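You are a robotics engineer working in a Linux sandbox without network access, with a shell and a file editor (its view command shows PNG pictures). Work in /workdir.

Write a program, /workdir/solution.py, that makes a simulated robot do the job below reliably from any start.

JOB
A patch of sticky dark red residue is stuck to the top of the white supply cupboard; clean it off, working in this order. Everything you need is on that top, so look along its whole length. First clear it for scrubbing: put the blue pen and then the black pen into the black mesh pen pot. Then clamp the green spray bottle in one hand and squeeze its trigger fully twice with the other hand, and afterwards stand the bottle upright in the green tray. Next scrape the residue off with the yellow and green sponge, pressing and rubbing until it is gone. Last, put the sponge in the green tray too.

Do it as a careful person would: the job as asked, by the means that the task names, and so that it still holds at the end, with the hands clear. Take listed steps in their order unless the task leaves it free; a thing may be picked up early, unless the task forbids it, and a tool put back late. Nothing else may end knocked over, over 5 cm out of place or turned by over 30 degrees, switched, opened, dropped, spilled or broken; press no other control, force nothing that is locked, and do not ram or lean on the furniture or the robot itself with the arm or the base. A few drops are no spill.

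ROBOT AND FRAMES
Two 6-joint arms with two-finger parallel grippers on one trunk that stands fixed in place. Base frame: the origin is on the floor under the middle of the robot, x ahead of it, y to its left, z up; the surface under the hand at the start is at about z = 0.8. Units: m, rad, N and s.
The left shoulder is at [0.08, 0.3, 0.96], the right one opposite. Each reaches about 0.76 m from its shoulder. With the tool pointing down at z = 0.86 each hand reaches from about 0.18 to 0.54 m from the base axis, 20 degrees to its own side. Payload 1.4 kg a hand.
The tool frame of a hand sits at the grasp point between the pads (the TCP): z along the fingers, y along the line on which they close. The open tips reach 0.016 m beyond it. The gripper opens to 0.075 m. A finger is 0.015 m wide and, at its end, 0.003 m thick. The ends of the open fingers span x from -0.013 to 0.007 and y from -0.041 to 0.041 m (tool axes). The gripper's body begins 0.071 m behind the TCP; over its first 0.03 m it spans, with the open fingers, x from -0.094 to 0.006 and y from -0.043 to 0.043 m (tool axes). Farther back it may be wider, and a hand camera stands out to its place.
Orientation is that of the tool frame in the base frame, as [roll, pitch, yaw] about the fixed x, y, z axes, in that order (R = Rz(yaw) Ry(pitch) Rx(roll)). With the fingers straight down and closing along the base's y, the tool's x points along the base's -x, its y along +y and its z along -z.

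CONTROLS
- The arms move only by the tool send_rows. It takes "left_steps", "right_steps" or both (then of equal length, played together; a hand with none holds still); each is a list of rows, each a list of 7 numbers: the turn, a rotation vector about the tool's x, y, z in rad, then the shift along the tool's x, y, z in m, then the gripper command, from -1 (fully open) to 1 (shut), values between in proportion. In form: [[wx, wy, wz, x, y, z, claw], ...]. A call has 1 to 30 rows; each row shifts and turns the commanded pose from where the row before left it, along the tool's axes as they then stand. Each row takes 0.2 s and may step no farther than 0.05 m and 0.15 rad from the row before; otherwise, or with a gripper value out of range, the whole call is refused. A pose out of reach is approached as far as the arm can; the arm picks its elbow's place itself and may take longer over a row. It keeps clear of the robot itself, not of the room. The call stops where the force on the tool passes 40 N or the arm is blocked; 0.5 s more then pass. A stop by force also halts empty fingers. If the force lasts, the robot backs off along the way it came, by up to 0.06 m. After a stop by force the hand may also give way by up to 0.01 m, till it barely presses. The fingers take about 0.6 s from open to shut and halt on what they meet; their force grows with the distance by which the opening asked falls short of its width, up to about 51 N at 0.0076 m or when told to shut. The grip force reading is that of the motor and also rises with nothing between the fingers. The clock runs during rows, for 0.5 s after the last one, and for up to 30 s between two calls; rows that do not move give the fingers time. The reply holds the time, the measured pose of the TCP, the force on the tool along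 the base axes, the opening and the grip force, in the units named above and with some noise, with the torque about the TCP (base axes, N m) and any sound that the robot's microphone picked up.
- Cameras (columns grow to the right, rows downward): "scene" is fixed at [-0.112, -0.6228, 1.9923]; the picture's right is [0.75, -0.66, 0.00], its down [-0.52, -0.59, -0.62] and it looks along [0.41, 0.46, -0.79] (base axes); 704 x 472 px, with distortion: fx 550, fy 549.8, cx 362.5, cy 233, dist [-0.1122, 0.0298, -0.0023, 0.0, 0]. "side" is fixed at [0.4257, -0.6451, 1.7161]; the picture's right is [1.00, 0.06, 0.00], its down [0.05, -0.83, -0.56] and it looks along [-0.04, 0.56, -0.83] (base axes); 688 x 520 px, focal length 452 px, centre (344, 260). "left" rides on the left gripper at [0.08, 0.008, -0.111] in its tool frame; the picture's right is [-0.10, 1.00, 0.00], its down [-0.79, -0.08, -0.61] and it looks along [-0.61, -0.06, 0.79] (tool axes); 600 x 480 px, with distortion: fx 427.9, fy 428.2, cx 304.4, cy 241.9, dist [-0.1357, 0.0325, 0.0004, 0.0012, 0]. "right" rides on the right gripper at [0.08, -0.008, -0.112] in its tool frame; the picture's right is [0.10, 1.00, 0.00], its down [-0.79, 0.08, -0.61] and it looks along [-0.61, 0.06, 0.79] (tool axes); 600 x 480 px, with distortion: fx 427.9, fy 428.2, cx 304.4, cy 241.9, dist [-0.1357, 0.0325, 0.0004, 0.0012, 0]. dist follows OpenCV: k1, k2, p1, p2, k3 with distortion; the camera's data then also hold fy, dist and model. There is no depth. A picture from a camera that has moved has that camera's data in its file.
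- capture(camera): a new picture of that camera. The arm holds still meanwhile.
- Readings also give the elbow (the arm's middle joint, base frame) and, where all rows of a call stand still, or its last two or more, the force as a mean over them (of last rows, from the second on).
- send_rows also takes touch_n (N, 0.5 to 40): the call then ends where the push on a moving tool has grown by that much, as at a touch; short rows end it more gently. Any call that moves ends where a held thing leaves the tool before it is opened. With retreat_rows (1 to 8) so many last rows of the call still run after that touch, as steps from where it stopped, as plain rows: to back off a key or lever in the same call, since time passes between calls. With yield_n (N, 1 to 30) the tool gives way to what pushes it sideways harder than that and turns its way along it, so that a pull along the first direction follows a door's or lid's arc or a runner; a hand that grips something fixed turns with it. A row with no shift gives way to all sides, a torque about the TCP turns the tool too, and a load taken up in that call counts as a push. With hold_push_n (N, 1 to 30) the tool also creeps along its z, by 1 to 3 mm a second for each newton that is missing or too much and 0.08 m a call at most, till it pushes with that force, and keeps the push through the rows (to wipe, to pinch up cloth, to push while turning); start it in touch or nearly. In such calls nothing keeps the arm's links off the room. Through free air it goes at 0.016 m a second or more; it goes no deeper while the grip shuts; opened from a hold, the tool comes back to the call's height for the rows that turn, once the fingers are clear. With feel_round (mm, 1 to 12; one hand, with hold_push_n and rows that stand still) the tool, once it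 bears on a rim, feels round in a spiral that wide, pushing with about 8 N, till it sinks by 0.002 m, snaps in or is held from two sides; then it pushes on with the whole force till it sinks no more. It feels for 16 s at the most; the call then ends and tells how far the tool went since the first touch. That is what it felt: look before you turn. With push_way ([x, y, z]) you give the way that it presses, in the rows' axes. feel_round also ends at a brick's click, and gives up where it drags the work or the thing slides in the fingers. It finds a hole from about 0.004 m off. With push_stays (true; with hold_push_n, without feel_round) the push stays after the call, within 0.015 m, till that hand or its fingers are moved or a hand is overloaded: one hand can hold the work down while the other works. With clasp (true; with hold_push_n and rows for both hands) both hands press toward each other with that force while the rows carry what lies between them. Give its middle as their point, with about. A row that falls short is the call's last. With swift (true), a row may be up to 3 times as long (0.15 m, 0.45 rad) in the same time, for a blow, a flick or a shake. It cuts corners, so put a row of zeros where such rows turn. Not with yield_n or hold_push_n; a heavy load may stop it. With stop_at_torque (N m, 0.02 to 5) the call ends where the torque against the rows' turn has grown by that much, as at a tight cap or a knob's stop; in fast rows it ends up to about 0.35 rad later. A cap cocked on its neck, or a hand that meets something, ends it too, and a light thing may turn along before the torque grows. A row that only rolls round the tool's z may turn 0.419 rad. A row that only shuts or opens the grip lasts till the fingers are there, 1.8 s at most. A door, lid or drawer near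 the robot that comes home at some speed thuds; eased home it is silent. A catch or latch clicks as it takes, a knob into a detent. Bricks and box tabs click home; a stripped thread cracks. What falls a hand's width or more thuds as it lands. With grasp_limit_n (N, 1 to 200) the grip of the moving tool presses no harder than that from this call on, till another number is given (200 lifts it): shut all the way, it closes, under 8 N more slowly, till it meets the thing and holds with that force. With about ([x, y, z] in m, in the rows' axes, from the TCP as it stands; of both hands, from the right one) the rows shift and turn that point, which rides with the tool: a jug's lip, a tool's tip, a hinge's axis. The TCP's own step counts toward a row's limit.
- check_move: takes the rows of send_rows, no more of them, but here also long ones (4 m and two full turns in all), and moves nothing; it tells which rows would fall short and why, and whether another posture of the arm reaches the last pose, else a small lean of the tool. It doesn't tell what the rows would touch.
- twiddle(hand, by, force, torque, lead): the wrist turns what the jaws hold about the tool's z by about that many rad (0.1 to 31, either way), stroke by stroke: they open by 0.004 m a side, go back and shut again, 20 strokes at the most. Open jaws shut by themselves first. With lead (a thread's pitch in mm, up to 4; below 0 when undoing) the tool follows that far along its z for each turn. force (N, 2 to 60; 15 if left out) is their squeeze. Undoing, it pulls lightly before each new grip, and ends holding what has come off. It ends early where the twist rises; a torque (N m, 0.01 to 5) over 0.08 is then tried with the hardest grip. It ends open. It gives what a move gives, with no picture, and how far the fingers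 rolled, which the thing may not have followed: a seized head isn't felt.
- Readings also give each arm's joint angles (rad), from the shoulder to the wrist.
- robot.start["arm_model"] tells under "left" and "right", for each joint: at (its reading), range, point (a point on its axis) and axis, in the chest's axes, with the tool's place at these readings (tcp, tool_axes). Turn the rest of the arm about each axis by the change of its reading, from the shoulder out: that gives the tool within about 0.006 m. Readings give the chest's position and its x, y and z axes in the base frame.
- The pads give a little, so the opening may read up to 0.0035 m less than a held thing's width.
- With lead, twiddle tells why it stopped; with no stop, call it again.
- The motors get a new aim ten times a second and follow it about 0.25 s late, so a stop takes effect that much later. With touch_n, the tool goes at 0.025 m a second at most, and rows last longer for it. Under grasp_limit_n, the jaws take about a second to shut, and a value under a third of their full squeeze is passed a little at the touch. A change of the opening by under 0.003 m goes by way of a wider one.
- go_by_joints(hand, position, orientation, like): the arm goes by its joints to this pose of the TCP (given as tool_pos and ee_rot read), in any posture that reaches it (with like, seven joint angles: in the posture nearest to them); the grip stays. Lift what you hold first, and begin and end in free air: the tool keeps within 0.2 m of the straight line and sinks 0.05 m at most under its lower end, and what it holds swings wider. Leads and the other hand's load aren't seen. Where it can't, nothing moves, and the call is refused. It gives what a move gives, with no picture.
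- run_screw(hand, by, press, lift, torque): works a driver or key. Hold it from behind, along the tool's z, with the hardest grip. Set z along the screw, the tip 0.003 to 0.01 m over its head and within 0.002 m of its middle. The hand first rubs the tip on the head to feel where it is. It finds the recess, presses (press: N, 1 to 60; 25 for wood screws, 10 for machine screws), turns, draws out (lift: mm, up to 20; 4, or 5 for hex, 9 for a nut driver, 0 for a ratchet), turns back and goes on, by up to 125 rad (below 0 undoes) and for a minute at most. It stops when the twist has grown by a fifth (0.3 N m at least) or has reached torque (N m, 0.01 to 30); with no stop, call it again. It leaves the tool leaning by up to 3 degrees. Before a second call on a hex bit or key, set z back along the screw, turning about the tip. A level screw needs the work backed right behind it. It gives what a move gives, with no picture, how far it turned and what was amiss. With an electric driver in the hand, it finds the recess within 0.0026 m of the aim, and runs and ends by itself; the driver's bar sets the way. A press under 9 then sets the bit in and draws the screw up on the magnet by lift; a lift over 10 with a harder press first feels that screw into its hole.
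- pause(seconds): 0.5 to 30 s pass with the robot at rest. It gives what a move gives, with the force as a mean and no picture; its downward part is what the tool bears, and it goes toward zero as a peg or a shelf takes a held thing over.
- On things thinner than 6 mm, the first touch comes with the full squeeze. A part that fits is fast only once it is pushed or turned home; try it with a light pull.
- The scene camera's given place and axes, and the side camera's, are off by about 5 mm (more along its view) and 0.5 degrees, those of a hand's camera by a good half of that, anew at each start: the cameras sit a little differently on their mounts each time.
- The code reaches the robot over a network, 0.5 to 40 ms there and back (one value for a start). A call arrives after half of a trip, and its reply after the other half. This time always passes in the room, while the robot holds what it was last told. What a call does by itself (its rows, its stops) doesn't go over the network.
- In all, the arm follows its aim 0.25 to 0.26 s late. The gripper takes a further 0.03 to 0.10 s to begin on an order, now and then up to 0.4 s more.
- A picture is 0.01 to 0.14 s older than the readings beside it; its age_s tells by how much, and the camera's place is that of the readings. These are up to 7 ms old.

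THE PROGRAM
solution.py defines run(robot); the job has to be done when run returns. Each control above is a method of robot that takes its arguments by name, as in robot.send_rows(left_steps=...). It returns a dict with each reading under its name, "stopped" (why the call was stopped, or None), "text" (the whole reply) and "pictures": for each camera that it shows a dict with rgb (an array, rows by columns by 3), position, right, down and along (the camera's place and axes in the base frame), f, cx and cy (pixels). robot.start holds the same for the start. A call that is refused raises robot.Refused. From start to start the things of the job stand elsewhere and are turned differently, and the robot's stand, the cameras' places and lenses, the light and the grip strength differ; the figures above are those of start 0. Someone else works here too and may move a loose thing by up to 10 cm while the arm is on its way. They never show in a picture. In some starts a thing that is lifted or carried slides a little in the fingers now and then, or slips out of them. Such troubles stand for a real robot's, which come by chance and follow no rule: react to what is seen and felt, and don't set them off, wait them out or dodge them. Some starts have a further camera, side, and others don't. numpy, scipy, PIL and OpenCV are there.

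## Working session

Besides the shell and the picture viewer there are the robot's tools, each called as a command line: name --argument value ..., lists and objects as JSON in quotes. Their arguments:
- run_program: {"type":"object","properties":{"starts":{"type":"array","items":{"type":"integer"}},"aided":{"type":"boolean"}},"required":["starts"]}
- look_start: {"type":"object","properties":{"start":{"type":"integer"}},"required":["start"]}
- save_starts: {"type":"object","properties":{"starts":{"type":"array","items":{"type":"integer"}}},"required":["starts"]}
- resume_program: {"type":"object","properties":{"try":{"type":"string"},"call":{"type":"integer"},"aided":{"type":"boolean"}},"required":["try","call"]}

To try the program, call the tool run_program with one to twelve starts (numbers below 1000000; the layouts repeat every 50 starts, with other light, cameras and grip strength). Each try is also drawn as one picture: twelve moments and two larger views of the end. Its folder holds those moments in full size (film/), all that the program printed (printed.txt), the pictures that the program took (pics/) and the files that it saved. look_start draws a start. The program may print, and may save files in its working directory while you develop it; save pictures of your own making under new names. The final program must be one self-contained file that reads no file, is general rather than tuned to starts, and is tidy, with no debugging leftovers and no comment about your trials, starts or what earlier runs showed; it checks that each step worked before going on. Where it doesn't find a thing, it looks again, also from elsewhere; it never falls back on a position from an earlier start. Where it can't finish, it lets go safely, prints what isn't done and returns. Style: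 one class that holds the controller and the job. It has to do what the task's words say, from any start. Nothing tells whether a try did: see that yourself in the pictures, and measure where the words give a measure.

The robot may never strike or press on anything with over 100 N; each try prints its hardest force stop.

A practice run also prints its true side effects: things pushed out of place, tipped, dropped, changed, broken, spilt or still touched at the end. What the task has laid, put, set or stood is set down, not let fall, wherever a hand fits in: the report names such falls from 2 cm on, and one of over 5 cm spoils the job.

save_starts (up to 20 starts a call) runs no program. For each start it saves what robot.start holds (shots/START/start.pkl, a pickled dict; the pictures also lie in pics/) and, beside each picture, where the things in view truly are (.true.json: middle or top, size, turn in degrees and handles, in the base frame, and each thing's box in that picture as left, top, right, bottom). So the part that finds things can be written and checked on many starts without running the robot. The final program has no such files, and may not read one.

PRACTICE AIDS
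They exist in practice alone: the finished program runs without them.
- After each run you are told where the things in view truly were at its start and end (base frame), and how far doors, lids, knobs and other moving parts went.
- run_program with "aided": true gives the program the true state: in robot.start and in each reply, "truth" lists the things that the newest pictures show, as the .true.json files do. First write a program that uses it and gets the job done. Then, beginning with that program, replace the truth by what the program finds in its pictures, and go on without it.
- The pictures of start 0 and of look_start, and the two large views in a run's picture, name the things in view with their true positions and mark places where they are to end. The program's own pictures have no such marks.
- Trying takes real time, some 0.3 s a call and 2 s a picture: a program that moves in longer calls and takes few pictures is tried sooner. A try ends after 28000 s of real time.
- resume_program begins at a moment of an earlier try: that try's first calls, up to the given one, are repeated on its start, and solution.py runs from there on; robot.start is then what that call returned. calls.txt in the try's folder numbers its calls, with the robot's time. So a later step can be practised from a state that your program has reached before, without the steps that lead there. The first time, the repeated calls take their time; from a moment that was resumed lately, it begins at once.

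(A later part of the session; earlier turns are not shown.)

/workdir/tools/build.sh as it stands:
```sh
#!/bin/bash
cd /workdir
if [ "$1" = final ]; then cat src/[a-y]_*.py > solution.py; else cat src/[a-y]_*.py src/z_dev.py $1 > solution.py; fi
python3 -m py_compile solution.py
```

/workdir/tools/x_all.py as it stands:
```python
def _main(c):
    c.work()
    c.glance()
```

```bash
cd /workdir; cat src/c_move.py
```

```text
    # ------------------------------------------------------------ planning

    def aim(self, hand, pose):
        """The motor angles at which the tool truly is at this pose."""
        q = inverse(hand, pose)
        for _ in range(3):
            q = inverse(hand, pose @ np.linalg.inv(self.frames(hand, q)[-1]) @ forward(hand, q))
        return q

    def obstacles(self, ignore=()):
        """The wall, the robot's trunk and the things not held, as blocks."""
        floor, wall = np.eye(4), self.wall() if 'tray' in self.places else 0.68
        blocks = [block(floor, [(wall, -2, 0), (2, 2, 3)]),
                  block(floor, [(-0.1, -0.45, 0), (0.18, 0.45, 0.89)]),
                  block(floor, [(-0.075, -0.035, 0), (-0.005, 0.035, 1.5)], True),
                  block(floor, [(-0.12, -0.13, 1.47), (0.1, 0.13, 1.8)])]
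        blocks += [block(arm_base(hand), [(-0.045, -0.045, -0.1), (0.045, 0.045, 0.04)], True) for hand in SIDES]
        for name in {'bottle', 'tray', 'pot'} - self.places.keys():
            height = max(corners[:, 2].max() for _, corners in THINGS[name].cover)
            blocks.append(block(floor, [(0.25, -0.45, 0), (1, 0.4, TOP + height)]))
        for name, pose, parts in self.solids((*ignore, *self.holder)):
            if name == 'tray':
                blocks += [block(pose, wall * (side, side, 1)) for wall in TRAY_WALLS for side in (-1, 1)]
            else:
                blocks += [block(pose, corners, name in ('pot', 'tuft', 'bottle') and len(corners) > 8)
                           for _, corners in parts]
        return blocks

    def tool_spheres(self, hand):
        """Spheres round the hand and what it holds."""
        spheres = hand_spheres(self.opening[hand])
        for name in (name for name in self.holder if self.holder[name] == hand):
            balls = np.array(BULK[name.split()[-1]])
            spheres = np.vstack([spheres, np.c_[carry(self.in_hand(name), balls[:, :3]), balls[:, 3]]])
        return spheres

    def gauge(self, hand, ignore=(), tool=None):
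        """A function of joint angles: the least gap between the arm and anything else, negative out of reach."""
        blocks, other = self.obstacles(ignore), OTHER[hand]
        tool = self.tool_spheres(hand) if tool is None else tool
        others = [] if 'arm' in ignore else [self.spheres(other, self.joints(other), self.tool_spheres(other))]

        def clearance(q):
            centres, radii = self.spheres(hand, q, tool)
            heights = (centres[..., 2] - radii - TOP)[..., :BEFORE_FINGERS if 'top' in ignore else None]
            least = np.minimum(heights.min(-1), (gaps(centres[..., 2:, :], blocks) - radii[2:]).min(-1))
            pairs = [(centres[..., 14:, :], radii[14:], centres[..., :9, :], radii[:9] - 0.02)]
            for near, near_radii, far, far_radii in pairs + [(centres, radii, *arm) for arm in others]:
                squares = ((near ** 2).sum(-1)[..., :, None] + (far ** 2).sum(-1)[..., None, :]
                           - 2 * near @ np.swapaxes(far, -1, -2))
                least = np.minimum(least, ((np.sqrt(np.abs(squares)) - far_radii).min(-1) - near_radii).min(-1))
            return np.where(slack(q) > 0.03, least, -1)

        return clearance

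    def rate(self, hand, poses, ignore=(), tool=None):
        """A cost for each tool pose: high near the joints' limits or an obstacle, infinite beyond them."""
        q = self.aim(hand, poses)
        cost, able = np.full(len(q), np.inf), slack(q) > 0.05
        if able.any():
            room = self.gauge(hand, ignore, tool)(q[able])
            cost[able] = np.where(room > 0.003, 2 * ramp(room, 0.025, 0) + ramp(slack(q[able]), 0.3, 0.05), np.inf)
        return cost

    def route(self, hand, goal):
        """Corners of a path through the joints that keeps clear of everything, or None."""
        ends, clearance = np.array([self.target[hand], goal]), self.gauge(hand)
        room = clearance(ends) - 0.003
        tips = forward(hand, ends)[:, :3, 3]

        def free(start, end):
            q = np.linspace(start, end, 3 + int(np.abs(end - start).max() / 0.04))
            away = np.linalg.norm(forward(hand, q)[:, None, :3, 3] - tips, axis=-1)
            away = np.maximum(away, 0.1 * np.abs(q[:, None] - ends).max(-1))
            return (clearance(q) > np.minimum((room + 0.25 * away).min(1), 0.035)).all()

        if free(*ends):
            return [goal]
        vias = ends[0] + self.rng.uniform(-0.1, 1.1, (1500, 6)) * (goal - ends[0])
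        vias += self.rng.uniform(0, 1, (1500, 1)) * self.rng.normal((0, -0.5, -0.1, -0.2, 0, 0), 0.5, (1500, 6))
        vias = vias[clearance(vias) > 0.04]
        lengths = np.linalg.norm((vias[:, None] - ends) * (1.5, 1.5, 1.5, 1, 0.7, 0.5), axis=-1).sum(1)
        outward, inward = [], []
        for via in vias[np.argsort(lengths)][(len(vias) * np.linspace(0, 0.95, 150) ** 2).astype(int)[:len(vias)]]:
            leaves, arrives = free(ends[0], via), free(via, goal)
            if leaves and arrives:
                return [via, goal]
            outward += [via] * bool(leaves)
            inward += [via] * bool(arrives)
        return next(([first, second, goal] for first in outward[:25] for second in inward[:25]
                     if free(first, second)), None)

    def viewpoint(self, hand, points, distance):
        """Joint angles from which the hand's camera shows these points well, from a new side."""
        count, rng = 15000, self.rng
        ray = turn(2, rng.uniform(-np.pi, np.pi, count)) @ turn(1, np.pi - rng.uniform(0, 0.9, count))
        eyes = (shift(*points.mean(0)) @ ray @ turn(2, rng.uniform(-np.pi, np.pi, count))
                @ shift(0, 0, -distance * rng.uniform(0.8, 1.4, count)) @ turn(0, -rng.uniform(0.1, 0.4, count)))
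        q = self.aim(hand, eyes @ np.linalg.inv(self.mount[hand]))
        eyes, q = eyes[slack(q) > 0.1], q[slack(q) > 0.1]
        free = self.gauge(hand)(q) > 0.04
        eyes, q = eyes[free], q[free]
        if not len(q):
            return None
        x, y, z = np.moveaxis(carry(np.linalg.inv(eyes), points), -1, 0)
        below = np.where(np.abs(x / z) < 0.2, 0.15, np.abs(x / z) * 0.6 - 0.2)
        shown = (np.abs(x / z) < 0.62) & (y / z > -0.48) & (y / z < below - 0.1)
        rays = points + np.linspace(0.2, 0.8, 7)[:, None, None, None] * (eyes[:, None, :3, 3] - points)
        screens = [block(self.tool(OTHER[hand]), [(-0.09, -0.05, -0.25), (0.03, 0.05, 0.02)])]
        screens += [block(self.pose(name), np.vstack([part[1] for part in THINGS[name].cover]))
                    for name in ('bottle', 'tray', 'pot') if name in self.places]
        shown &= gaps(rays, [screen for screen in screens if gaps(points.mean(0)[None], [screen])[0] > 0]).min(0) > 0
        score = shown.mean(1) - 0.2 * z.mean(1) / distance - 0.03 * np.linalg.norm(q - self.target[hand], axis=1)
        for used in self.viewpoints[-4:]:
            score -= 0.3 * np.exp(-np.linalg.norm(eyes[:, :3, 3] - used, axis=1) / 0.1)
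        self.viewpoints.append(eyes[score.argmax(), :3, 3])
        return q[score.argmax()]

    # ------------------------------------------------------------ moving

    def give(self, hand, q):
        """How far the soft joints give way under the hand's load."""
        force, point = self.load[hand]
        nudged = q[..., None, :] + np.vstack([np.zeros(6), 1e-5 * np.eye(6)])
        work = carry(forward(hand, nudged), [point])[..., 0, :] @ force
        return (work[..., 1:] - work[..., :1]) / 1e-5 / STIFFNESS

    def send(self, hand, poses, **options):
        """Command these tool poses, one a row."""
        claw = 1 - 2 * self.opening[hand] / FULL_OPENING
        for first in range(0, len(poses), 30):
            chain = np.array([self.command[hand], *poses[first:first + 30]])
            rows = [[*map(float, step), float(claw)] for step in between(chain[:-1], chain[1:])]
            self.reply = self.robot.send_rows(**{hand + '_steps': rows}, **options)
            self.command[hand] = chain[-1]
            stopped, short = self.reply['stopped'], 'out of reach' in self.reply['text']
            if stopped or short:
                self.command[hand], self.target[hand] = self.reading(hand), self.joints(hand)
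                self.trim[hand] = np.zeros(6)
            if short and not stopped:  # the robot's own aim is then unknown, so it is given a new one
                self.reply = self.robot.go_by_joints(hand=hand, position=self.reply[hand + '_tool_pos'],
                                                     orientation=self.reply[hand + '_ee_rot'],
                                                     like=self.reply[hand + '_joint angles'])
            self.check_grips()
            require(not short, 'the arm fell short')
            require(not stopped or 'left the tool' in stopped, f'the arm was stopped: {stopped}')

    def check_grips(self):
        """Notice a thing that has slipped out of the fingers."""
        for name, hand in list(self.holder.items()):
            pressed = self.reply[hand + '_opening'] > self.opening[hand] + 0.004
            if not (self.reply[hand + '_grasp_force'] > 1.5 if name == 'sponge' else pressed):
                self.forget_grip(name, self.at_rest(name), ANYWHERE)
                raise RuntimeError(f'the {name} slipped out of the fingers')

    def forget_grip(self, name, pose, spread):
        self.load[self.holder.pop(name)] = NO_LOAD
        self.assume(name, pose, spread)

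    def follow(self, hand, path, pace=1.0):
        """Run along closely spaced joint angles, making up for load and friction."""
        ways = []
        for step in np.diff(np.vstack([self.target[hand], path]), axis=0):
            self.drift[hand] = np.clip(self.drift[hand] + step / 0.002, -1, 1)
            ways.append(self.drift[hand])
        give = self.give(hand, path)
        q = path + give + self.trim[hand] + np.array(ways) * (FRICTION + 0.15 * np.abs(give))
        q = np.vstack([inverse(hand, self.command[hand]), np.clip(q, LOWEST + 0.005, HIGHEST - 0.005)])
        poses = forward(hand, q)
        steps = between(poses[:-1], poses[1:])
        effort = np.max([np.linalg.norm(steps[:, :3], axis=1) / 0.135, np.linalg.norm(steps[:, 3:], axis=1) / 0.045,
                         np.abs(np.diff(q, axis=0)).max(1) / 0.16], 0) / pace
        clock = np.concatenate([[0], np.cumsum(effort + 1e-9)])
        ticks = np.arange(int(clock[-1]) + 3)
        speeds = np.minimum(np.minimum(ticks + 1, ticks[::-1] + 0.5) / 2.5, 1)
        times = np.cumsum(speeds) * clock[-1] / speeds.sum()
        self.target[hand] = path[-1]
        self.send(hand, forward(hand, np.transpose([np.interp(times, clock, joint) for joint in q.T])))

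    def travel(self, hand, goal, pace=1.0, corners=None):
        """Go to these joint angles round all obstacles."""
        corners = corners or self.route(hand, goal) or self.route(hand, goal)
        require(corners, f'no free way for the {hand} arm')
        self.trim[hand] = np.zeros(6)
        for corner in corners:
            self.follow(hand, np.linspace(self.target[hand], corner, 60)[1:], pace)

    def straight(self, hand, pose, start=None):
        """Joint angles along the straight way of the tool to a pose."""
        start = self.frames(hand, self.target[hand])[-1] if start is None else start
        return self.aim(hand, start @ pose_of(np.linspace(0, 1, 25)[1:, None] * between(start, pose)))

    def glide(self, hand, pose, pace=0.5):
        """Move the tool straight to a pose."""
        path = self.straight(hand, pose)
        require(slack(path).min() > -0.01, f"out of the {hand} arm's reach")
        self.follow(hand, path, pace)

    def miss(self, hand):
        """How far the tool is from where it should be, in its own axes."""
        return between(forward(hand, self.joints(hand)), forward(hand, self.target[hand]))

    def settle(self, hand, tolerance=0.003, tries=3):
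        """In free air, correct the command until the tool is where it should be."""
        for _ in range(tries):
            if np.linalg.norm(self.miss(hand) * (0.1, 0.1, 0.1, 1, 1, 1)) < tolerance:
                break
            error = np.clip(self.target[hand] - self.joints(hand), -0.05, 0.05)
            error[np.abs(error) < 0.1 * FRICTION + 0.001] = 0
            self.trim[hand] += error * np.where(error * self.drift[hand] < 0, 0.2, 0.7)
            self.drift[hand] = np.where(error == 0, self.drift[hand], np.sign(error))
            self.follow(hand, self.target[hand][None])

    def grip(self, hand, opening, **options):
        """Set the fingers; how far they are open then."""
        self.opening[hand] = opening
        self.send(hand, [self.command[hand]] * 3, **options)
        return self.reply[hand + '_opening']

    def park(self, hand):
        goal = PARKED * (SIDES[hand], 1, 1, 1, 1, 1)
        if self.empty(hand) and not np.allclose(self.target[hand], goal):
            self.travel(hand, goal)

    def inspect(self, hand, points, distance, wanted=()):
        """Take the hand's camera to where it shows these points, and look."""
        self.park(OTHER[hand])
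        self.opening[hand] = FULL_OPENING
        for _ in range(3):
            goal = self.viewpoint(hand, points, distance)
            corners = goal is not None and self.route(hand, goal)
            if corners:
                self.travel(hand, goal, corners=corners)
                break
        return self.look(hand, wanted)
```

```bash
cd /workdir; sed -n 1,300p src/d_job.py
```

```text
    # ------------------------------------------------------------ finding, taking and leaving things

    def draw(self, count, *ranges):
        """Random numbers from each of these ranges."""
        return [self.rng.uniform(low, high, count) for low, high in ranges]

    def empty(self, hand):
        return hand not in self.holder.values()

    def glance(self, wanted=()):
        """Look with the fixed cameras; the names of the things seen."""
        return set().union(*(self.look(camera, wanted) for camera in self.cameras))

    def survey(self, hand, x, y, size, wanted=()):
        """Look with a hand at the top round a point."""
        points = (x, y, TOP) + size * np.mgrid[-1:1:7j, -0.8:0.8:5j, 0:1].reshape(3, -1).T
        if 'bottle' in wanted:
            points = np.vstack([points, np.linspace((x, y, TOP), (x, y, TOP + 0.23), 25)])
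        return self.inspect(hand, points, 0.3 + size, wanted)

    def tour(self, spots=(), wanted=(), hands=SIDES):
        """Look with the hands at these spots (x, y, size), then all along the top; yields what each look sees."""
        for x, y, size in [*spots, *((0.52, y, 0.18) for y in (0.0, 0.25, -0.35, -0.1, 0.3, 0.1, -0.3, -0.15))]:
            hand = max(filter(self.empty, hands), key=lambda hand: SIDES[hand] * (y + 0.12))
            yield self.survey(hand, x, y, size, wanted)

    def find(self, name, hands=SIDES):
        """Look until a hand's camera has seen a thing, first where it was last seen."""
        spots = [(*self.pose(name)[:2, 3], size) for size in (0.08, 0.14)] if name in self.places else []
        require(any(name in seen for seen in self.tour(spots, [name], hands)), f'the {name} is not to be found')

    def rate_grip(self, hand, poses, name, opening=FULL_OPENING):
        """The cost of grips on a thing together with that of the way in; more for those already tried in vain."""
        bare = hand_spheres(opening)
        cost = sum(self.rate(hand, poses @ shift(0, 0, -back), (name, 'arm', 'top'), bare) for back in (0, 0.07))
        for tried in (pose for by, pose in self.tried if by == hand):
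            cost += 0.6 * ramp(np.linalg.norm(between(tried, poses) * (1, 1, 1, 10, 10, 10), axis=-1), 0.6, 0)
        return cost

    def rate_carrying(self, hand, name, poses, grip):
        """The cost of holding a thing at these poses."""
        balls = np.array(BULK[name.split()[-1]])
        room = (gaps(carry(poses, balls[:, :3]), self.obstacles([name])) - balls[:, 3]).min(-1)
        return (self.rate(hand, poses @ grip, (name, 'arm', 'top'), hand_spheres(0.045))
                + np.where(room > 0.003, 2 * ramp(room, 0.025, 0), np.inf))

    def reach_for(self, hand, name, grip, opening=FULL_OPENING):
        """Bring the open fingers round a thing, looking on the way to see that it is still there."""
        planned = self.pose(name)

        def check():
            seen = name in self.look(hand, [name]) or name in self.glance()
            require(seen or self.failures > 1, f'the {name} is not seen at its place')
            require(not moved(planned, self.pose(name)), f'the {name} has moved')

        if self.view.camera != hand and name not in self.holder:
            self.find(name, [hand])
        self.tried.append((hand, planned @ grip))
        self.park(OTHER[hand])
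        self.opening[hand] = opening
        self.travel(hand, self.aim(hand, planned @ grip @ shift(0, 0, -0.07)))
        check()
        self.glide(hand, self.pose(name) @ grip @ shift(0, 0, -0.036))
        check()
        self.glide(hand, self.pose(name) @ grip @ shift(0, 0, -0.031), 0.3)
        self.settle(hand)
        self.glide(hand, self.pose(name) @ grip, 0.3)
        check()

    def clasp(self, hand, name, widths):
        """Count a thing as held if the fingers have stopped at its width."""
        require(widths[0] < self.reply[hand + '_opening'] < widths[1], f'the fingers missed the {name}')
        grip = np.linalg.inv(self.tool(hand)) @ self.pose(name)
        grip = turn(2, np.arctan(-grip[1, 0] / grip[0, 0])) @ grip
        grip[1, 3] *= name == 'bottle'
        self.holder[name] = hand
        self.assume(name, grip, GRIPPED)
        self.check_grips()

    def bring(self, name, pose, pace=0.4):
        """Move a held thing straight to a pose."""
        self.glide(self.holder[name], pose @ np.linalg.inv(self.in_hand(name)), pace)

    def carry_to(self, name, pose):
        """Move a held thing to a pose round all obstacles."""
        hand = self.holder[name]
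        self.travel(hand, self.aim(hand, pose @ np.linalg.inv(self.in_hand(name))), 0.8)

    def set_down(self, name, pose, opening=FULL_OPENING):
        """Lower a held thing onto a spot until it no longer follows the hand down, let go and draw back."""
        hand = self.holder[name]
        self.bring(name, shift(0, 0, 0.003) @ pose, 0.25)
        self.load[hand], self.trim[hand] = NO_LOAD, np.zeros(6)
        for depth in np.arange(0.004, 0.035, 0.005):
            self.bring(name, shift(0, 0, -depth) @ pose, 0.25)
            if self.pose(name)[2, 3] > pose[2, 3] - depth + 0.005:
                break
        self.follow(hand, self.joints(hand)[None])
        self.forget_grip(name, self.at_rest(name), NUDGED)
        self.grip(hand, opening)
        self.back_off(hand, 0.07, 0.02)

    def lay_down(self, name):
        """Set a held thing down on a free spot nearby."""
        hand, rest = self.holder[name], self.at_rest(name)
        x, y, yaw = self.draw(2000, EASY, (-0.35, 0.22), (-np.pi, np.pi))
        poses = shift(x, y, rest[2, 3]) @ turn(2, yaw)
        cost = self.rate_carrying(hand, name, poses, np.linalg.inv(self.in_hand(name)))
        cost += 3 * np.hypot(x - rest[0, 3], y - rest[1, 3])
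        require(np.isfinite(cost.min()), f'no room to set the {name} down')
        self.park(OTHER[hand])
        self.carry_to(name, shift(0, 0, 0.03) @ poses[cost.argmin()])
        self.set_down(name, poses[cost.argmin()], PEN_OPENING if 'pen' in name else FULL_OPENING)

    def back_off(self, hand, back, up):
        """Draw the hand back along its fingers and upward, as far as the arm allows."""
        tool = self.frames(hand, self.target[hand])[-1]
        for far, high in ((1, 1), (1, 0.5), (0.6, 1), (1, 0), (0.6, 0.5), (0.3, 0.3)):
            pose = shift(0, 0, up * high) @ tool @ shift(0, 0, -back * far)
            if slack(self.straight(hand, pose))[5:].min() > 0.02:
                return self.glide(hand, pose)

    # ------------------------------------------------------------ the pens

    def pen_spots(self, count, others):
        """Poses of a pen that stands in the pot, x pointing down and z toward the robot, with their costs."""
        pot = self.pose('pot')[:3, 3]
        swing, lean, sway, aside = self.draw(count, (-0.9, 0.9), (-0.1, 0.42), (-0.12, 0.12), (-0.023, 0.023))
        poses = (shift(*pot) @ turn(2, np.arctan2(pot[1] - 0.3, pot[0] - 0.06) + swing) @ shift(0, aside, 0.055)
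                 @ turn(0, sway) @ turn(1, np.pi / 2 + lean) @ turn(0, np.pi) @ shift(-0.027, 0, 0))
        line = carry(poses, np.linspace((-0.02, 0, 0), (0.072, 0, 0), 12))
        room = 0.032 - np.linalg.norm(line[..., :2] - pot[:2], axis=-1).max(1)
        for name in others:
            room = np.minimum(room, gaps(line, [block(self.pose(name), rod(-0.07, 0.07, 0.001))]).min(1) - 0.009)
        return poses, 2 * np.abs(lean - 0.15) + 2 * np.abs(sway) + 0.3 * np.abs(swing) + 200 * np.maximum(0.02 - room, 0)

    def pen_grips(self, hand, name, along, tilt):
        """Grips this far from a lying pen's middle: in its own frame, in that of the gripped end, and their costs."""
        end, tilt, roll, along = self.draw(3000, (-1, 1), tilt, (-0.15, 0.15), along)
        held = (shift(-along, 0, self.fingertips - 0.005) @ turn(0, np.pi + roll) @ turn(1, tilt)
                @ shift(0, 0, -0.016))
        grips = turn(2, np.pi * (end < 0)) @ held
        cost = self.rate_grip(hand, self.pose(name) @ grips, name, PEN_OPENING)
        return grips, held, cost + 4 * np.abs(roll) + np.abs(tilt - 0.15)

    def potting_grip(self, name):
        """The left hand's best grip near one end of a pen from which it can be stood in the pot, and its cost."""
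        grips, held, cost = self.pen_grips('left', name, (0.038, 0.044), (-0.35, 0.5))
        spots, spot_costs = self.pen_spots(300, ())
        options = [(cost[k] + np.min(spot_costs + self.rate('left', spots @ held[k], (*THINGS, 'tuft', 'arm'))), k)
                   for k in np.argsort(cost)[:200:5]]
        least, k = min(options)
        note('pen grip', least)
        return grips[k], least

    def shifting_grip(self, name):
        """The hand and grip by which to move a pen, a pose at which it is easier to take, and the cost."""
        easy = shift(-0.04, 0, -0.005) @ turn(0, np.pi) @ shift(0, 0, -0.016)
        x, y, yaw = self.draw(400, EASY, (0, 0.22), (-np.pi, np.pi))
        poses = shift(x, y, TOP + 0.005) @ turn(2, yaw)
        after = np.minimum(*(self.rate_grip('left', poses @ turn(2, end) @ easy, name, 0.05) for end in (0, np.pi)))
        options = []
        for hand in SIDES:
            grips, _, cost = self.pen_grips(hand, name, (-0.045, 0.045), (-0.9, 0.5))
            for k in np.argsort(cost)[:120:12]:
                total = cost[k] + np.minimum(after, 4) + self.rate_carrying(hand, name, poses, grips[k])
                options.append((hand, grips[k], poses[total.argmin()], total.min()))
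        return min(options, key=lambda option: option[3])

    def pen_ends(self, name):
        """The turn from a held pen's own frame to one with x toward its longer end and z toward the palm."""
        pen = self.in_hand(name)
        axis = pen[:3, 0] * np.sign(pen[:3, 0] @ pen[:3, 3])
        side = np.cross(axis, (0, 0, 1))
        side /= np.linalg.norm(side)
        change = np.eye(4)
        change[:3, :3] = np.array([axis, side, np.cross(axis, side)]) @ pen[:3, :3]
        return change

    def lift_pen(self, hand, name, grip):
        self.reach_for(hand, name, grip, PEN_OPENING)
        width = self.grip(hand, 0, grasp_limit_n=25)
        if not 0.005 < width < 0.014:  # the tips have either caught on the top or passed over the pen
            self.fingertips += 0.003 if width > 0.005 else -0.0015
        self.clasp(hand, name, (0.005, 0.014))
        self.back_off(hand, 0.01, 0.035)
        self.look(hand)

    def take_pen(self, name):
        """Get a pen into the left hand by one end, if need be by laying it somewhere else first."""
        for _ in range(3):
            self.find(name)
            grip, cost = self.potting_grip(name)
            hand, other_grip, pose, other_cost = self.shifting_grip(name) if cost > 3 else (None, None, None, cost)
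            require(np.isfinite(min(cost, other_cost)), f'no grip on the {name}')
            if cost < other_cost + 1:
                return self.lift_pen('left', name, grip)
            note('shift pen', hand, pose[:2, 3], other_cost)
            self.lift_pen(hand, name, other_grip)
            self.carry_to(name, shift(0, 0, 0.03) @ pose)
            self.set_down(name, pose, PEN_OPENING)
        raise RuntimeError(f'no grip on the {name}')

    def stow_pen(self, name):
        hand = 'left'
        if name in self.holder and self.failures > 2 or self.holder.get(name) == 'right':
            self.lay_down(name)
        if name in self.holder:
            self.find('pot')
            self.park(OTHER[hand])
        else:
            self.take_pen(name)
        spots, cost = self.pen_spots(3000, self.potted)
        grip = self.pen_ends(name) @ np.linalg.inv(self.in_hand(name))
        cost += self.rate(hand, spots @ grip, ['tuft'], hand_spheres(0.025))
        cost += self.rate(hand, spots @ shift(-0.135, 0, 0) @ grip, ['tuft'])
        require(np.isfinite(cost.min()), 'the pot is out of reach')
        note(name, 'spot', cost.min())
        pot, spot = self.pose('pot'), spots[cost.argmin()]

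        def over_pot(height):
            return shift(*(self.pose('pot') - pot)[:3, 3]) @ spot @ shift(-height, 0, 0) @ self.pen_ends(name)

        self.carry_to(name, over_pot(0.135))
        self.look(hand)
        self.glance(['pot'])
        require(np.linalg.norm((self.pose('pot') - pot)[:3, 3]) < 0.02, 'the pot has moved')
        self.bring(name, over_pot(0.1))
        self.settle(hand)
        self.bring(name, over_pot(0), 0.3)
        if 'pot' not in self.look(hand) and 'pot' not in self.glance():
            self.bring(name, over_pot(0.135))
            raise RuntimeError('the pot is not round the pen')
        self.forget_grip(name, self.pose(name), LEANING)
        self.potted.append(name)
        self.grip(hand, 0.025)
        self.back_off(hand, 0.05, 0.05)
        self.check_pen(name)

    def check_pen(self, name):
        """See that a pen stands in the pot; if it lies on the top instead, it is to be fetched again."""
        points = self.pose('pot')[:3, 3] + 0.04 * np.mgrid[-1:2, -1:2, 0:4].reshape(3, -1).T
        for _ in range(3):
            self.inspect('left', points, 0.28)
            if all(self.search_pot(self.view, pen) for pen in self.potted):
                return
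        note('pen not seen in pot')
        self.potted.remove(name)
        require(not any(self.search(self.view, name) for _ in self.tour()), f'the {name} missed the pot')
        self.potted.append(name)

    # ------------------------------------------------------------ the bottle

    def head_grips(self, pitch, from_front=False):
        """Grips on the spray head from behind or from the nozzle's side, the fingers pitched downward."""
        return shift(0, 0, 0.207) @ turn(2, np.pi * from_front) @ turn(1, np.pi / 2 + pitch) @ shift(0, 0, -0.002)

    def trigger_grips(self, hand, pitch):
        """Grips from the side with one finger before the trigger and one behind the neck."""
        return (shift(0.015, 0, 0.162) @ turn(2, -SIDES[hand] * np.pi / 2) @ turn(1, np.pi / 2 + pitch)
                @ shift(0, 0, -0.006))

    def best_way(self, hand, grip, start, ends, cost):
        """The number of the cheapest of these poses to which the bottle can be carried straight, and its cost."""
        for k in np.argsort(cost)[:60:3]:
            way = start @ grip @ pose_of(np.linspace(0.2, 1, 12)[:, None] * between(start @ grip, ends[k] @ grip))
            if np.isfinite(cost[k] + self.rate_carrying(hand, 'bottle', way @ np.linalg.inv(grip), grip).max()):
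                return k, cost[k]
        return 0, np.inf

    def raised_bottle(self):
        """The bottle's pose when it is lifted just clear of the top, or of the tray if it is over that."""
        return resting(self.pose('bottle'), TOP + (0.075 if self.in_tray('bottle', 0.04) else 0.025))

    def squeezing_place(self, hand, grip):
        """Where this hand should hold the bottle, the other hand's grip on the trigger there, and the cost."""
        start = self.raised_bottle()
        x, y, yaw, pitch = self.draw(1200, (0.39, 0.52), (-0.12, 0.12), (0.3, 1.2), (-0.35, 0))
        poses = shift(x, y, start[2, 3]) @ turn(2, -SIDES[hand] * yaw)
        grips = self.trigger_grips(OTHER[hand], pitch)
        cost = self.rate_carrying(hand, 'bottle', poses, grip) + self.rate_grip(OTHER[hand], poses @ grips, 'bottle')
        cost += 2 * np.hypot(x - start[0, 3], y - start[1, 3]) + 2 * np.abs(pitch + 0.2)
        k, least = self.best_way(hand, grip, start, poses, cost)
        return poses[k], grips[k], least

    def bottle_place(self, hand, grip):
        """Where in the tray this hand should stand the bottle, leaving room on the right, and the cost."""
        tray = self.pose('tray')
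        x, y, yaw = self.draw(1200, (-0.06, 0.06), (-0.09, 0.09), (-0.4, 1.2))
        x, y, _ = carry(tray, np.c_[x, y, 0 * x]).T
        poses = shift(x, y, TOP + 0.003) @ turn(2, -SIDES[hand] * yaw)
        cost = self.rate_grip(hand, poses @ grip, 'bottle') + 0.2 * np.abs(yaw - 0.4)
        cost += sum(self.rate_carrying(hand, 'bottle', shift(0, 0, up) @ poses, grip) for up in (0.005, 0.072))
        cost += 12 * np.maximum(tray[1, 3] + 0.06 - y, 0)
        return poses[cost.argmin()], cost.min()

    def bottle_grip(self):
        """The cheapest hand and grip from behind with which the rest can be done with the bottle, and the cost."""
        options = []
```

```bash
cd /workdir; sed -n 300,600p src/d_job.py; cat src/z_dev.py; cat tools/ed.py
```

```text
        options = []
        for hand in SIDES:
            for pitch in (0.2, 0.35, 0.5):
                grip = self.head_grips(pitch)
                cost = self.rate_grip(hand, (self.pose('bottle') @ grip)[None], 'bottle')[0] + abs(pitch - 0.5)
                cost += self.rate_carrying(hand, 'bottle', self.raised_bottle()[None], grip)[0]
                if np.isfinite(cost):
                    cost += self.bottle_place(hand, grip)[1]
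                    cost += self.squeezing_place(hand, grip)[2] if self.squeezes < 2 else 0
                options.append((hand, grip, cost))
        note('bottle grips', np.array([o[2] for o in options]))
        return min(options, key=lambda option: option[2])

    def turn_bottle(self):
        """Take the bottle as it can be reached, and stand it down with its nozzle more away from the robot."""
        start, options = self.raised_bottle(), []
        for hand in SIDES:
            for grip in (self.head_grips(pitch, front) for pitch in (0.3, 0.55, 0.8) for front in (False, True)):
                cost = self.rate_grip(hand, (self.pose('bottle') @ grip)[None], 'bottle')[0]
                if np.isfinite(cost):
                    x, y, yaw = self.draw(600, EASY, (-0.08, 0.08), (-np.pi, np.pi))
                    poses = shift(x, y, start[2, 3]) @ turn(2, yaw)
                    cost += (self.rate_carrying(hand, 'bottle', shift(0, 0, TOP + 0.01 - start[2, 3]) @ poses, grip)
                             + self.rate_grip(hand, shift(0, 0, TOP - start[2, 3]) @ poses @ grip, 'bottle')
                             + 3 * np.abs(yaw + 0.7).clip(0.3).clip(None, np.abs(yaw - 0.7).clip(0.3) + 0.1))
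                    k, least = self.best_way(hand, grip, start, poses, cost)
                    options.append((hand, grip, poses[k], least))
        hand, grip, pose, cost = min(options, key=lambda option: option[3], default=(None, None, None, np.inf))
        require(np.isfinite(cost), 'no grip on the bottle')
        note('turn bottle', hand, heading(start), heading(pose), cost)
        self.lift_bottle(hand, grip)
        self.bring('bottle', pose)
        self.stand_bottle(resting(pose, TOP))

    def lift_bottle(self, hand, grip):
        self.reach_for(hand, 'bottle', grip)
        raised = self.raised_bottle()
        self.grip(hand, 0, grasp_limit_n=200)
        self.clasp(hand, 'bottle', (0.02, 0.03))
        self.load[hand] = (0, 0, 6.0), carry(self.in_hand('bottle'), [(0, 0, 0.07)])[0]
        self.bring('bottle', raised, 0.3)
        self.look(hand)

    def take_bottle(self):
        """Get the bottle into one hand with its nozzle pointing away; that hand and its grip."""
        for _ in range(3):
            if 'bottle' in self.holder:
                return self.holder['bottle'], np.linalg.inv(self.in_hand('bottle'))
            self.find('bottle')
            hand, grip, cost = self.bottle_grip()
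            if cost < 4:
                self.lift_bottle(hand, grip)
            else:
                self.turn_bottle()
        raise RuntimeError('no grip on the bottle')

    def stand_bottle(self, pose):
        hand = self.holder['bottle']
        self.bring('bottle', shift(0, 0, 0.015) @ pose, 0.3)
        self.look(hand)
        self.glance()
        self.set_down('bottle', pose)

    def squeeze(self):
        hand, grip = self.take_bottle()
        other = OTHER[hand]
        pose, pinch, cost = self.squeezing_place(hand, grip)
        require(np.isfinite(cost), 'no room to squeeze the trigger')
        self.bring('bottle', pose)
        self.settle(hand, 0.005)
        self.look(hand)
        self.reach_for(other, 'bottle', pinch)
        while self.squeezes < 2:
            width = self.grip(other, 0, grasp_limit_n=200)
            clicked = 'click' in self.reply['text']
            self.grip(other, FULL_OPENING)
            note('squeeze', width, clicked)
            require(clicked or 0.047 < width < 0.0545, 'the trigger was not squeezed fully')
            self.squeezes += 1
        self.back_off(other, 0.07, 0)
        self.park(other)

    def check_tray(self):
        if 'tray' not in self.glance(['tray']):
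            self.find('tray')

    def stow_bottle(self):
        hand, grip = self.take_bottle()
        self.look(hand)
        self.check_tray()
        self.park(OTHER[hand])
        spot, cost = self.bottle_place(hand, grip)
        require(np.isfinite(cost), 'the tray is out of reach')
        note('bottle spot', spot[:3, 3], cost)
        tray = self.pose('tray')
        self.bring('bottle', resting(self.pose('bottle'), TOP + 0.075))
        self.bring('bottle', shift(0, 0, 0.072) @ spot)
        self.glance()
        require(not moved(tray, self.pose('tray')), 'the tray has moved')
        self.stand_bottle(spot)
        self.find('bottle')
        require(self.in_tray('bottle'), 'the bottle is not in the tray')

    # ------------------------------------------------------------ the sponge

    def take_sponge(self, hand):
        if 'sponge' in self.holder:
            return
        self.find('sponge')
        flipped, tilt = self.draw(300, (-1, 1), (0.1, 0.6))
        grips = (turn(2, np.pi * (flipped < 0)) @ shift(0, 0, 0.009) @ turn(0, np.pi) @ turn(1, -tilt)
                 @ shift(0.003, 0, -0.016))
        cost = self.rate_grip(hand, self.pose('sponge') @ grips, 'sponge') + 4 * np.abs(tilt - 0.5)
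        require(np.isfinite(cost.min()), 'no grip on the sponge')
        self.reach_for(hand, 'sponge', grips[cost.argmin()])
        self.grip(hand, 0.042, grasp_limit_n=200)
        self.clasp(hand, 'sponge', (0.03, 0.066))
        self.back_off(hand, 0, 0.04)

    def sponge_poses(self, x, y, z, yaw, tilt=0):
        """Poses of the held sponge with the hand's camera toward the robot when the yaw is zero."""
        return shift(x, y, z) @ turn(2, yaw) @ turn(1, -tilt) @ turn(2, np.pi * (self.in_hand('sponge')[0, 0] > 0))

    def find_residue(self):
        grid = np.mgrid[AREA[0, 0]:self.wall():0.002, AREA[0, 1]:AREA[1, 1]:0.002].T
        fixed = (self.look(camera) for camera in self.cameras)
        for _ in chain(fixed, self.tour()):
            redness = self.redness(grid, 0.002)
            count, labels, stats, _ = cv2.connectedComponentsWithStats((redness > 0.4).astype(np.uint8))
            if count > 1 and stats[1:, 4].max() > 100:
                return grid[labels == 1 + stats[1:, 4].argmax()].mean(0)
        raise RuntimeError('the residue is not to be found')

    def marks(self, hand):
        """The points round the residue's place at which this hand's camera still sees red."""
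        grid = self.residue + np.mgrid[-0.085:0.085:0.001, -0.115:0.115:0.001].T
        wanted = np.linalg.norm((grid - self.residue) / (0.07, 0.09), axis=-1) < 1
        unseen, red = wanted.copy(), np.zeros(wanted.shape, bool)
        for _ in range(4):
            points = grid[unseen][::unseen.sum() // 40 + 1]
            self.inspect(hand, np.c_[points, np.full(len(points), TOP)], 0.3)
            redness = self.redness(grid, 0.001)
            shown = ~np.isnan(redness)
            if shown.any():
                red |= redness > max(0.025, 7 * np.median(np.abs(redness[shown] - np.median(redness[shown]))))
            unseen &= ~shown
            note('marks', red.sum(), float(np.nanmax(redness)) if shown.any() else 0, unseen.sum() / wanted.sum())
            if unseen.sum() < 0.03 * wanted.sum():
                break
        self.park(hand)
        require(unseen.sum() < 0.25 * wanted.sum(), 'the scrubbed place cannot be seen')
        return grid[red]

    def rub(self, hand, centre, strokes):
        """Press the sponge on the top round a point and rub it from side to side by these amounts."""
        grip, reach = np.linalg.inv(self.in_hand('sponge')), max(strokes)
        x, y, yaw = self.draw(800, (-0.03, 0.01), (-0.01, 0.01), (-0.5, 0.5))
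        poses = self.sponge_poses(centre[0] + x, centre[1] + y, TOP, yaw)
        cost = 40 * np.hypot(x, y) + 0.5 * np.abs(yaw)
        cost += sum(self.rate_carrying(hand, 'sponge', poses @ shift(0, side * reach, 0), grip) for side in (-1, 1))
        require(np.isfinite(cost.min()), 'the residue is out of reach')
        pose, point, drag = poses[cost.argmin()], self.in_hand('sponge')[:3, 3], 0.8 * PRESS
        self.carry_to('sponge', shift(0, 0, 0.03) @ pose)
        self.bring('sponge', pose, 0.3)
        self.load[hand] = (0, 0, -PRESS), point
        self.bring('sponge', pose)
        for number, stroke in enumerate(strokes):
            side = (-1) ** number
            goal, way = pose @ shift(0, side * stroke, 0), side * pose[:3, 1]
            self.load[hand] = drag * way - (0, 0, PRESS), point
            self.bring('sponge', goal, 0.5)
            behind = way @ (goal - self.pose('sponge'))[:3, 3]
            drag = np.clip(drag + 100 * behind, 0, 2 * PRESS)
        self.load[hand] = NO_LOAD
        self.bring('sponge', resting(self.pose('sponge'), TOP))
        self.back_off(hand, 0, 0.035)

    def scrub(self):
        hand = 'right'
        if self.residue is None:
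            self.residue = self.find_residue()
        self.take_sponge(hand)
        centre = self.residue
        for _ in range(8):
            self.rub(hand, centre, [0.008] * 8 + [0.02] * 6 + [0.035] * 6)
            self.carry_to('sponge', self.sponge_poses(self.residue[0] - 0.02, self.residue[1] - 0.19, TOP + 0.04, 0))
            marks = self.marks(OTHER[hand])
            if len(marks) < 4:
                return
            some = marks[::len(marks) // 200 + 1]
            near = np.linalg.norm((some[:, None] - some) / (0.035, 0.025), axis=-1) < 1
            centre = some[near[near.sum(1).argmax()]].mean(0)
        raise RuntimeError('some residue stays')

    def stow_sponge(self):
        hand = 'right'
        self.take_sponge(hand)
        self.check_tray()
        self.park(OTHER[hand])
        tray, grip = self.pose('tray'), np.linalg.inv(self.in_hand('sponge'))
        x, y, yaw, tilt = self.draw(4000, (-0.06, 0.06), (-0.09, 0.09), (-0.8, 1.2), (0, 0.5))
        x, y, _ = carry(tray, np.c_[x, y, 0 * x]).T
        poses = self.sponge_poses(x, y, TOP + 0.003 + 0.04 * np.sin(tilt), yaw, tilt)
        cost = 3 * tilt + self.rate_grip(hand, poses @ grip, 'sponge')
        cost += sum(self.rate_carrying(hand, 'sponge', shift(0, 0, up) @ poses, grip) for up in (0, 0.07))
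        require(np.isfinite(cost.min()), 'no room for the sponge in the tray')
        spot = poses[cost.argmin()]
        note('sponge spot', spot[:3, 3], tilt[cost.argmin()], cost.min())
        self.carry_to('sponge', shift(0, 0, 0.07) @ spot)
        self.glance()
        require(not moved(tray, self.pose('tray')), 'the tray has moved')
        self.set_down('sponge', spot)
        self.find('sponge')
        require(self.in_tray('sponge'), 'the sponge is not in the tray')

    # ------------------------------------------------------------ the job

    def get_ready(self):
        """Raise the hands out of the cameras' way and find the things that stand up from the top."""
        for hand in SIDES:
            if self.tool(hand)[2, 3] < TOP + 0.15:
                self.back_off(hand, 0, 0.09)
                self.follow(hand, np.linspace(self.target[hand], [self.target[hand][0], 0, 1.5, 1.2, 0, 0], 30))
            self.park(hand)
        self.glance()
        for name in ('bottle', 'tray', 'pot'):
            if name not in self.places:
                self.find(name)
        for hand in ('right', 'left'):
            self.survey(hand, 0.5, 0.2 * SIDES[hand] - 0.05, 0.18)
        self.back = self.wall()

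    def recover(self):
        """After a setback, take the hands out of contact."""
        for hand in SIDES:
            if self.empty(hand):
                self.grip(hand, max(self.opening[hand], min(self.reply[hand + '_opening'] + 0.03, FULL_OPENING)))
                if self.gauge(hand)(self.joints(hand)) < 0.02:
                    self.back_off(hand, 0.07, 0.01)
            elif self.holder.get('sponge') == hand and self.pose('sponge')[2, 3] < TOP + 0.02:
                self.load[hand] = NO_LOAD
                self.back_off(hand, 0, 0.04)

    def attempt(self, *steps):
        """Do these steps; whether that went without a setback."""
        try:
            for step in steps:
                step()
        except (RuntimeError, self.robot.Refused) as trouble:
            print('setback:', trouble)
            note('SETBACK', trouble)
            return False
        return True

    def work(self):
        steps = [('finding the things', self.get_ready),
                 ('the blue pen into the pot', lambda: self.stow_pen('blue pen')),
                 ('the black pen into the pot', lambda: self.stow_pen('black pen')),
                 ('two squeezes of the trigger', self.squeeze),
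                 ('the bottle into the tray', self.stow_bottle),
                 ('scrubbing off the residue', self.scrub),
                 ('the sponge into the tray', self.stow_sponge)]
        while steps and self.failures < TRIES:
            if self.attempt(steps[0][1]):
                steps, self.failures, self.tried = steps[1:], 0, []
            else:
                self.failures += 1
                self.attempt(self.recover)
        for name in list(self.holder):
            self.attempt(lambda: self.lay_down(name))
        for hand in SIDES:
            self.attempt(lambda: self.park(hand))
        print('not done: ' + '; '.join(title for title, _ in steps) if steps else 'all done')


# ---- practice harness (not part of the program)
import pickle as _pk, time as _tm, copy as _cp, sys as _sy
def _frames():
    fr = _sy._getframe(2)
    while fr:
        yield fr
        fr = fr.f_back
class _Rec:
    def __init__(s, robot):
        s._r = robot; s.start = robot.start; s.Refused = robot.Refused; s.log = [('start', {}, robot.start, None)]; s.c = None
    def __getattr__(s, name):
        f = getattr(s._r, name)
        def g(**kw):
            r = f(**kw)
            c = s.c
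            frs = list(_frames())
            note = dict(cpu=_tm.process_time(), wall=_tm.time(), fn=[fr.f_code.co_name for fr in frs if fr.f_code.co_name[0] not in '<_'][:7],
                        wanted=next((fr.f_locals.get('wanted') for fr in frs if fr.f_code.co_name == 'look'), None),
                        snap=_cp.deepcopy({k: v for k, v in c.__dict__.items() if k not in ('robot', 'reply', 'look', 'view') and (k != 'covariance' or name == 'capture')}))
            s.log.append((name, kw, r, note))
            return r
        return g
_notes = []
def note(*a):
    _notes.append('%d: ' % _R[0].log.__len__() + ' '.join(np.array2string(x, precision=3, suppress_small=True) if isinstance(x, np.ndarray) else '%.4g' % x if isinstance(x, float) else str(x) for x in a))
_R = []
def run(robot):
    rec = _Rec(robot); _R.append(rec)
    try:
        if 'RESUME' in globals():
            L = _pk.load(open('/workdir/runs/%s/log.pkl' % RESUME[0], 'rb')); i = RESUME[1]
            rec.start = L[0][2]; rec.log[0] = L[0]; c = rec.c = Cleaner(rec)
            c.covariance = [e for e in L[:i + 1] if e[0] == 'capture'][-1][3]['snap']['covariance']
            c.__dict__.update(L[i][3]['snap']); c.reply = robot.start
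            for h in SIDES:
                if np.ndim(c.load[h][0]) == 0: c.load[h] = NO_LOAD
                for row in L[i][1].get(h + '_steps', []): c.command[h] = c.command[h] @ pose_of(row[:6])
        else:
            c = rec.c = Cleaner(rec)
        _main(c)
    finally:
        _pk.dump(rec.log, open('log.pkl', 'wb'))
        open('notes.txt', 'w').write('\n'.join(_notes) + '\n')
        print('cpu', round(_tm.process_time()))
def sub(f,a,b,n=1):
    f='/workdir/src/'+{'a':'a_head','b':'b_see','c':'c_move','d':'d_job','z':'z_dev'}[f]+'.py' if len(f)==1 else f
    s=open(f).read(); assert s.count(a)>=1,(f,a); assert n==0 or s.count(a)==1,('many',f,a); open(f,'w').write(s.replace(a,b))
def swap(f,start,end,new):
    """replace from `start` up to (not including) `end`"""
    f='/workdir/src/'+{'a':'a_head','b':'b_see','c':'c_move','d':'d_job','z':'z_dev'}[f]+'.py' if len(f)==1 else f
    s=open(f).read(); i=s.index(start); j=s.index(end,i+1) if end else len(s); open(f,'w').write(s[:i]+new+s[j:])
```

```bash
cd /workdir; tools/build.sh tools/x_all.py; export OMP_NUM_THREADS=1; mkdir -p /tmp/ks; (nohup python3 tools/ksim.py 0:15 -m > /tmp/ks/m.txt 2>&1 &) ; echo started; ls runs | tail -20
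```

```text
started
008_start0
009_start0
010_start0
011_start0
012_start1
012_start2
013_start1
014_start2
015_start2
016_start0
017_start0
017_start1
018_start2
018_start3
018_start4
018_start5
018_start6
018_start7
018_start8
018_start9
```

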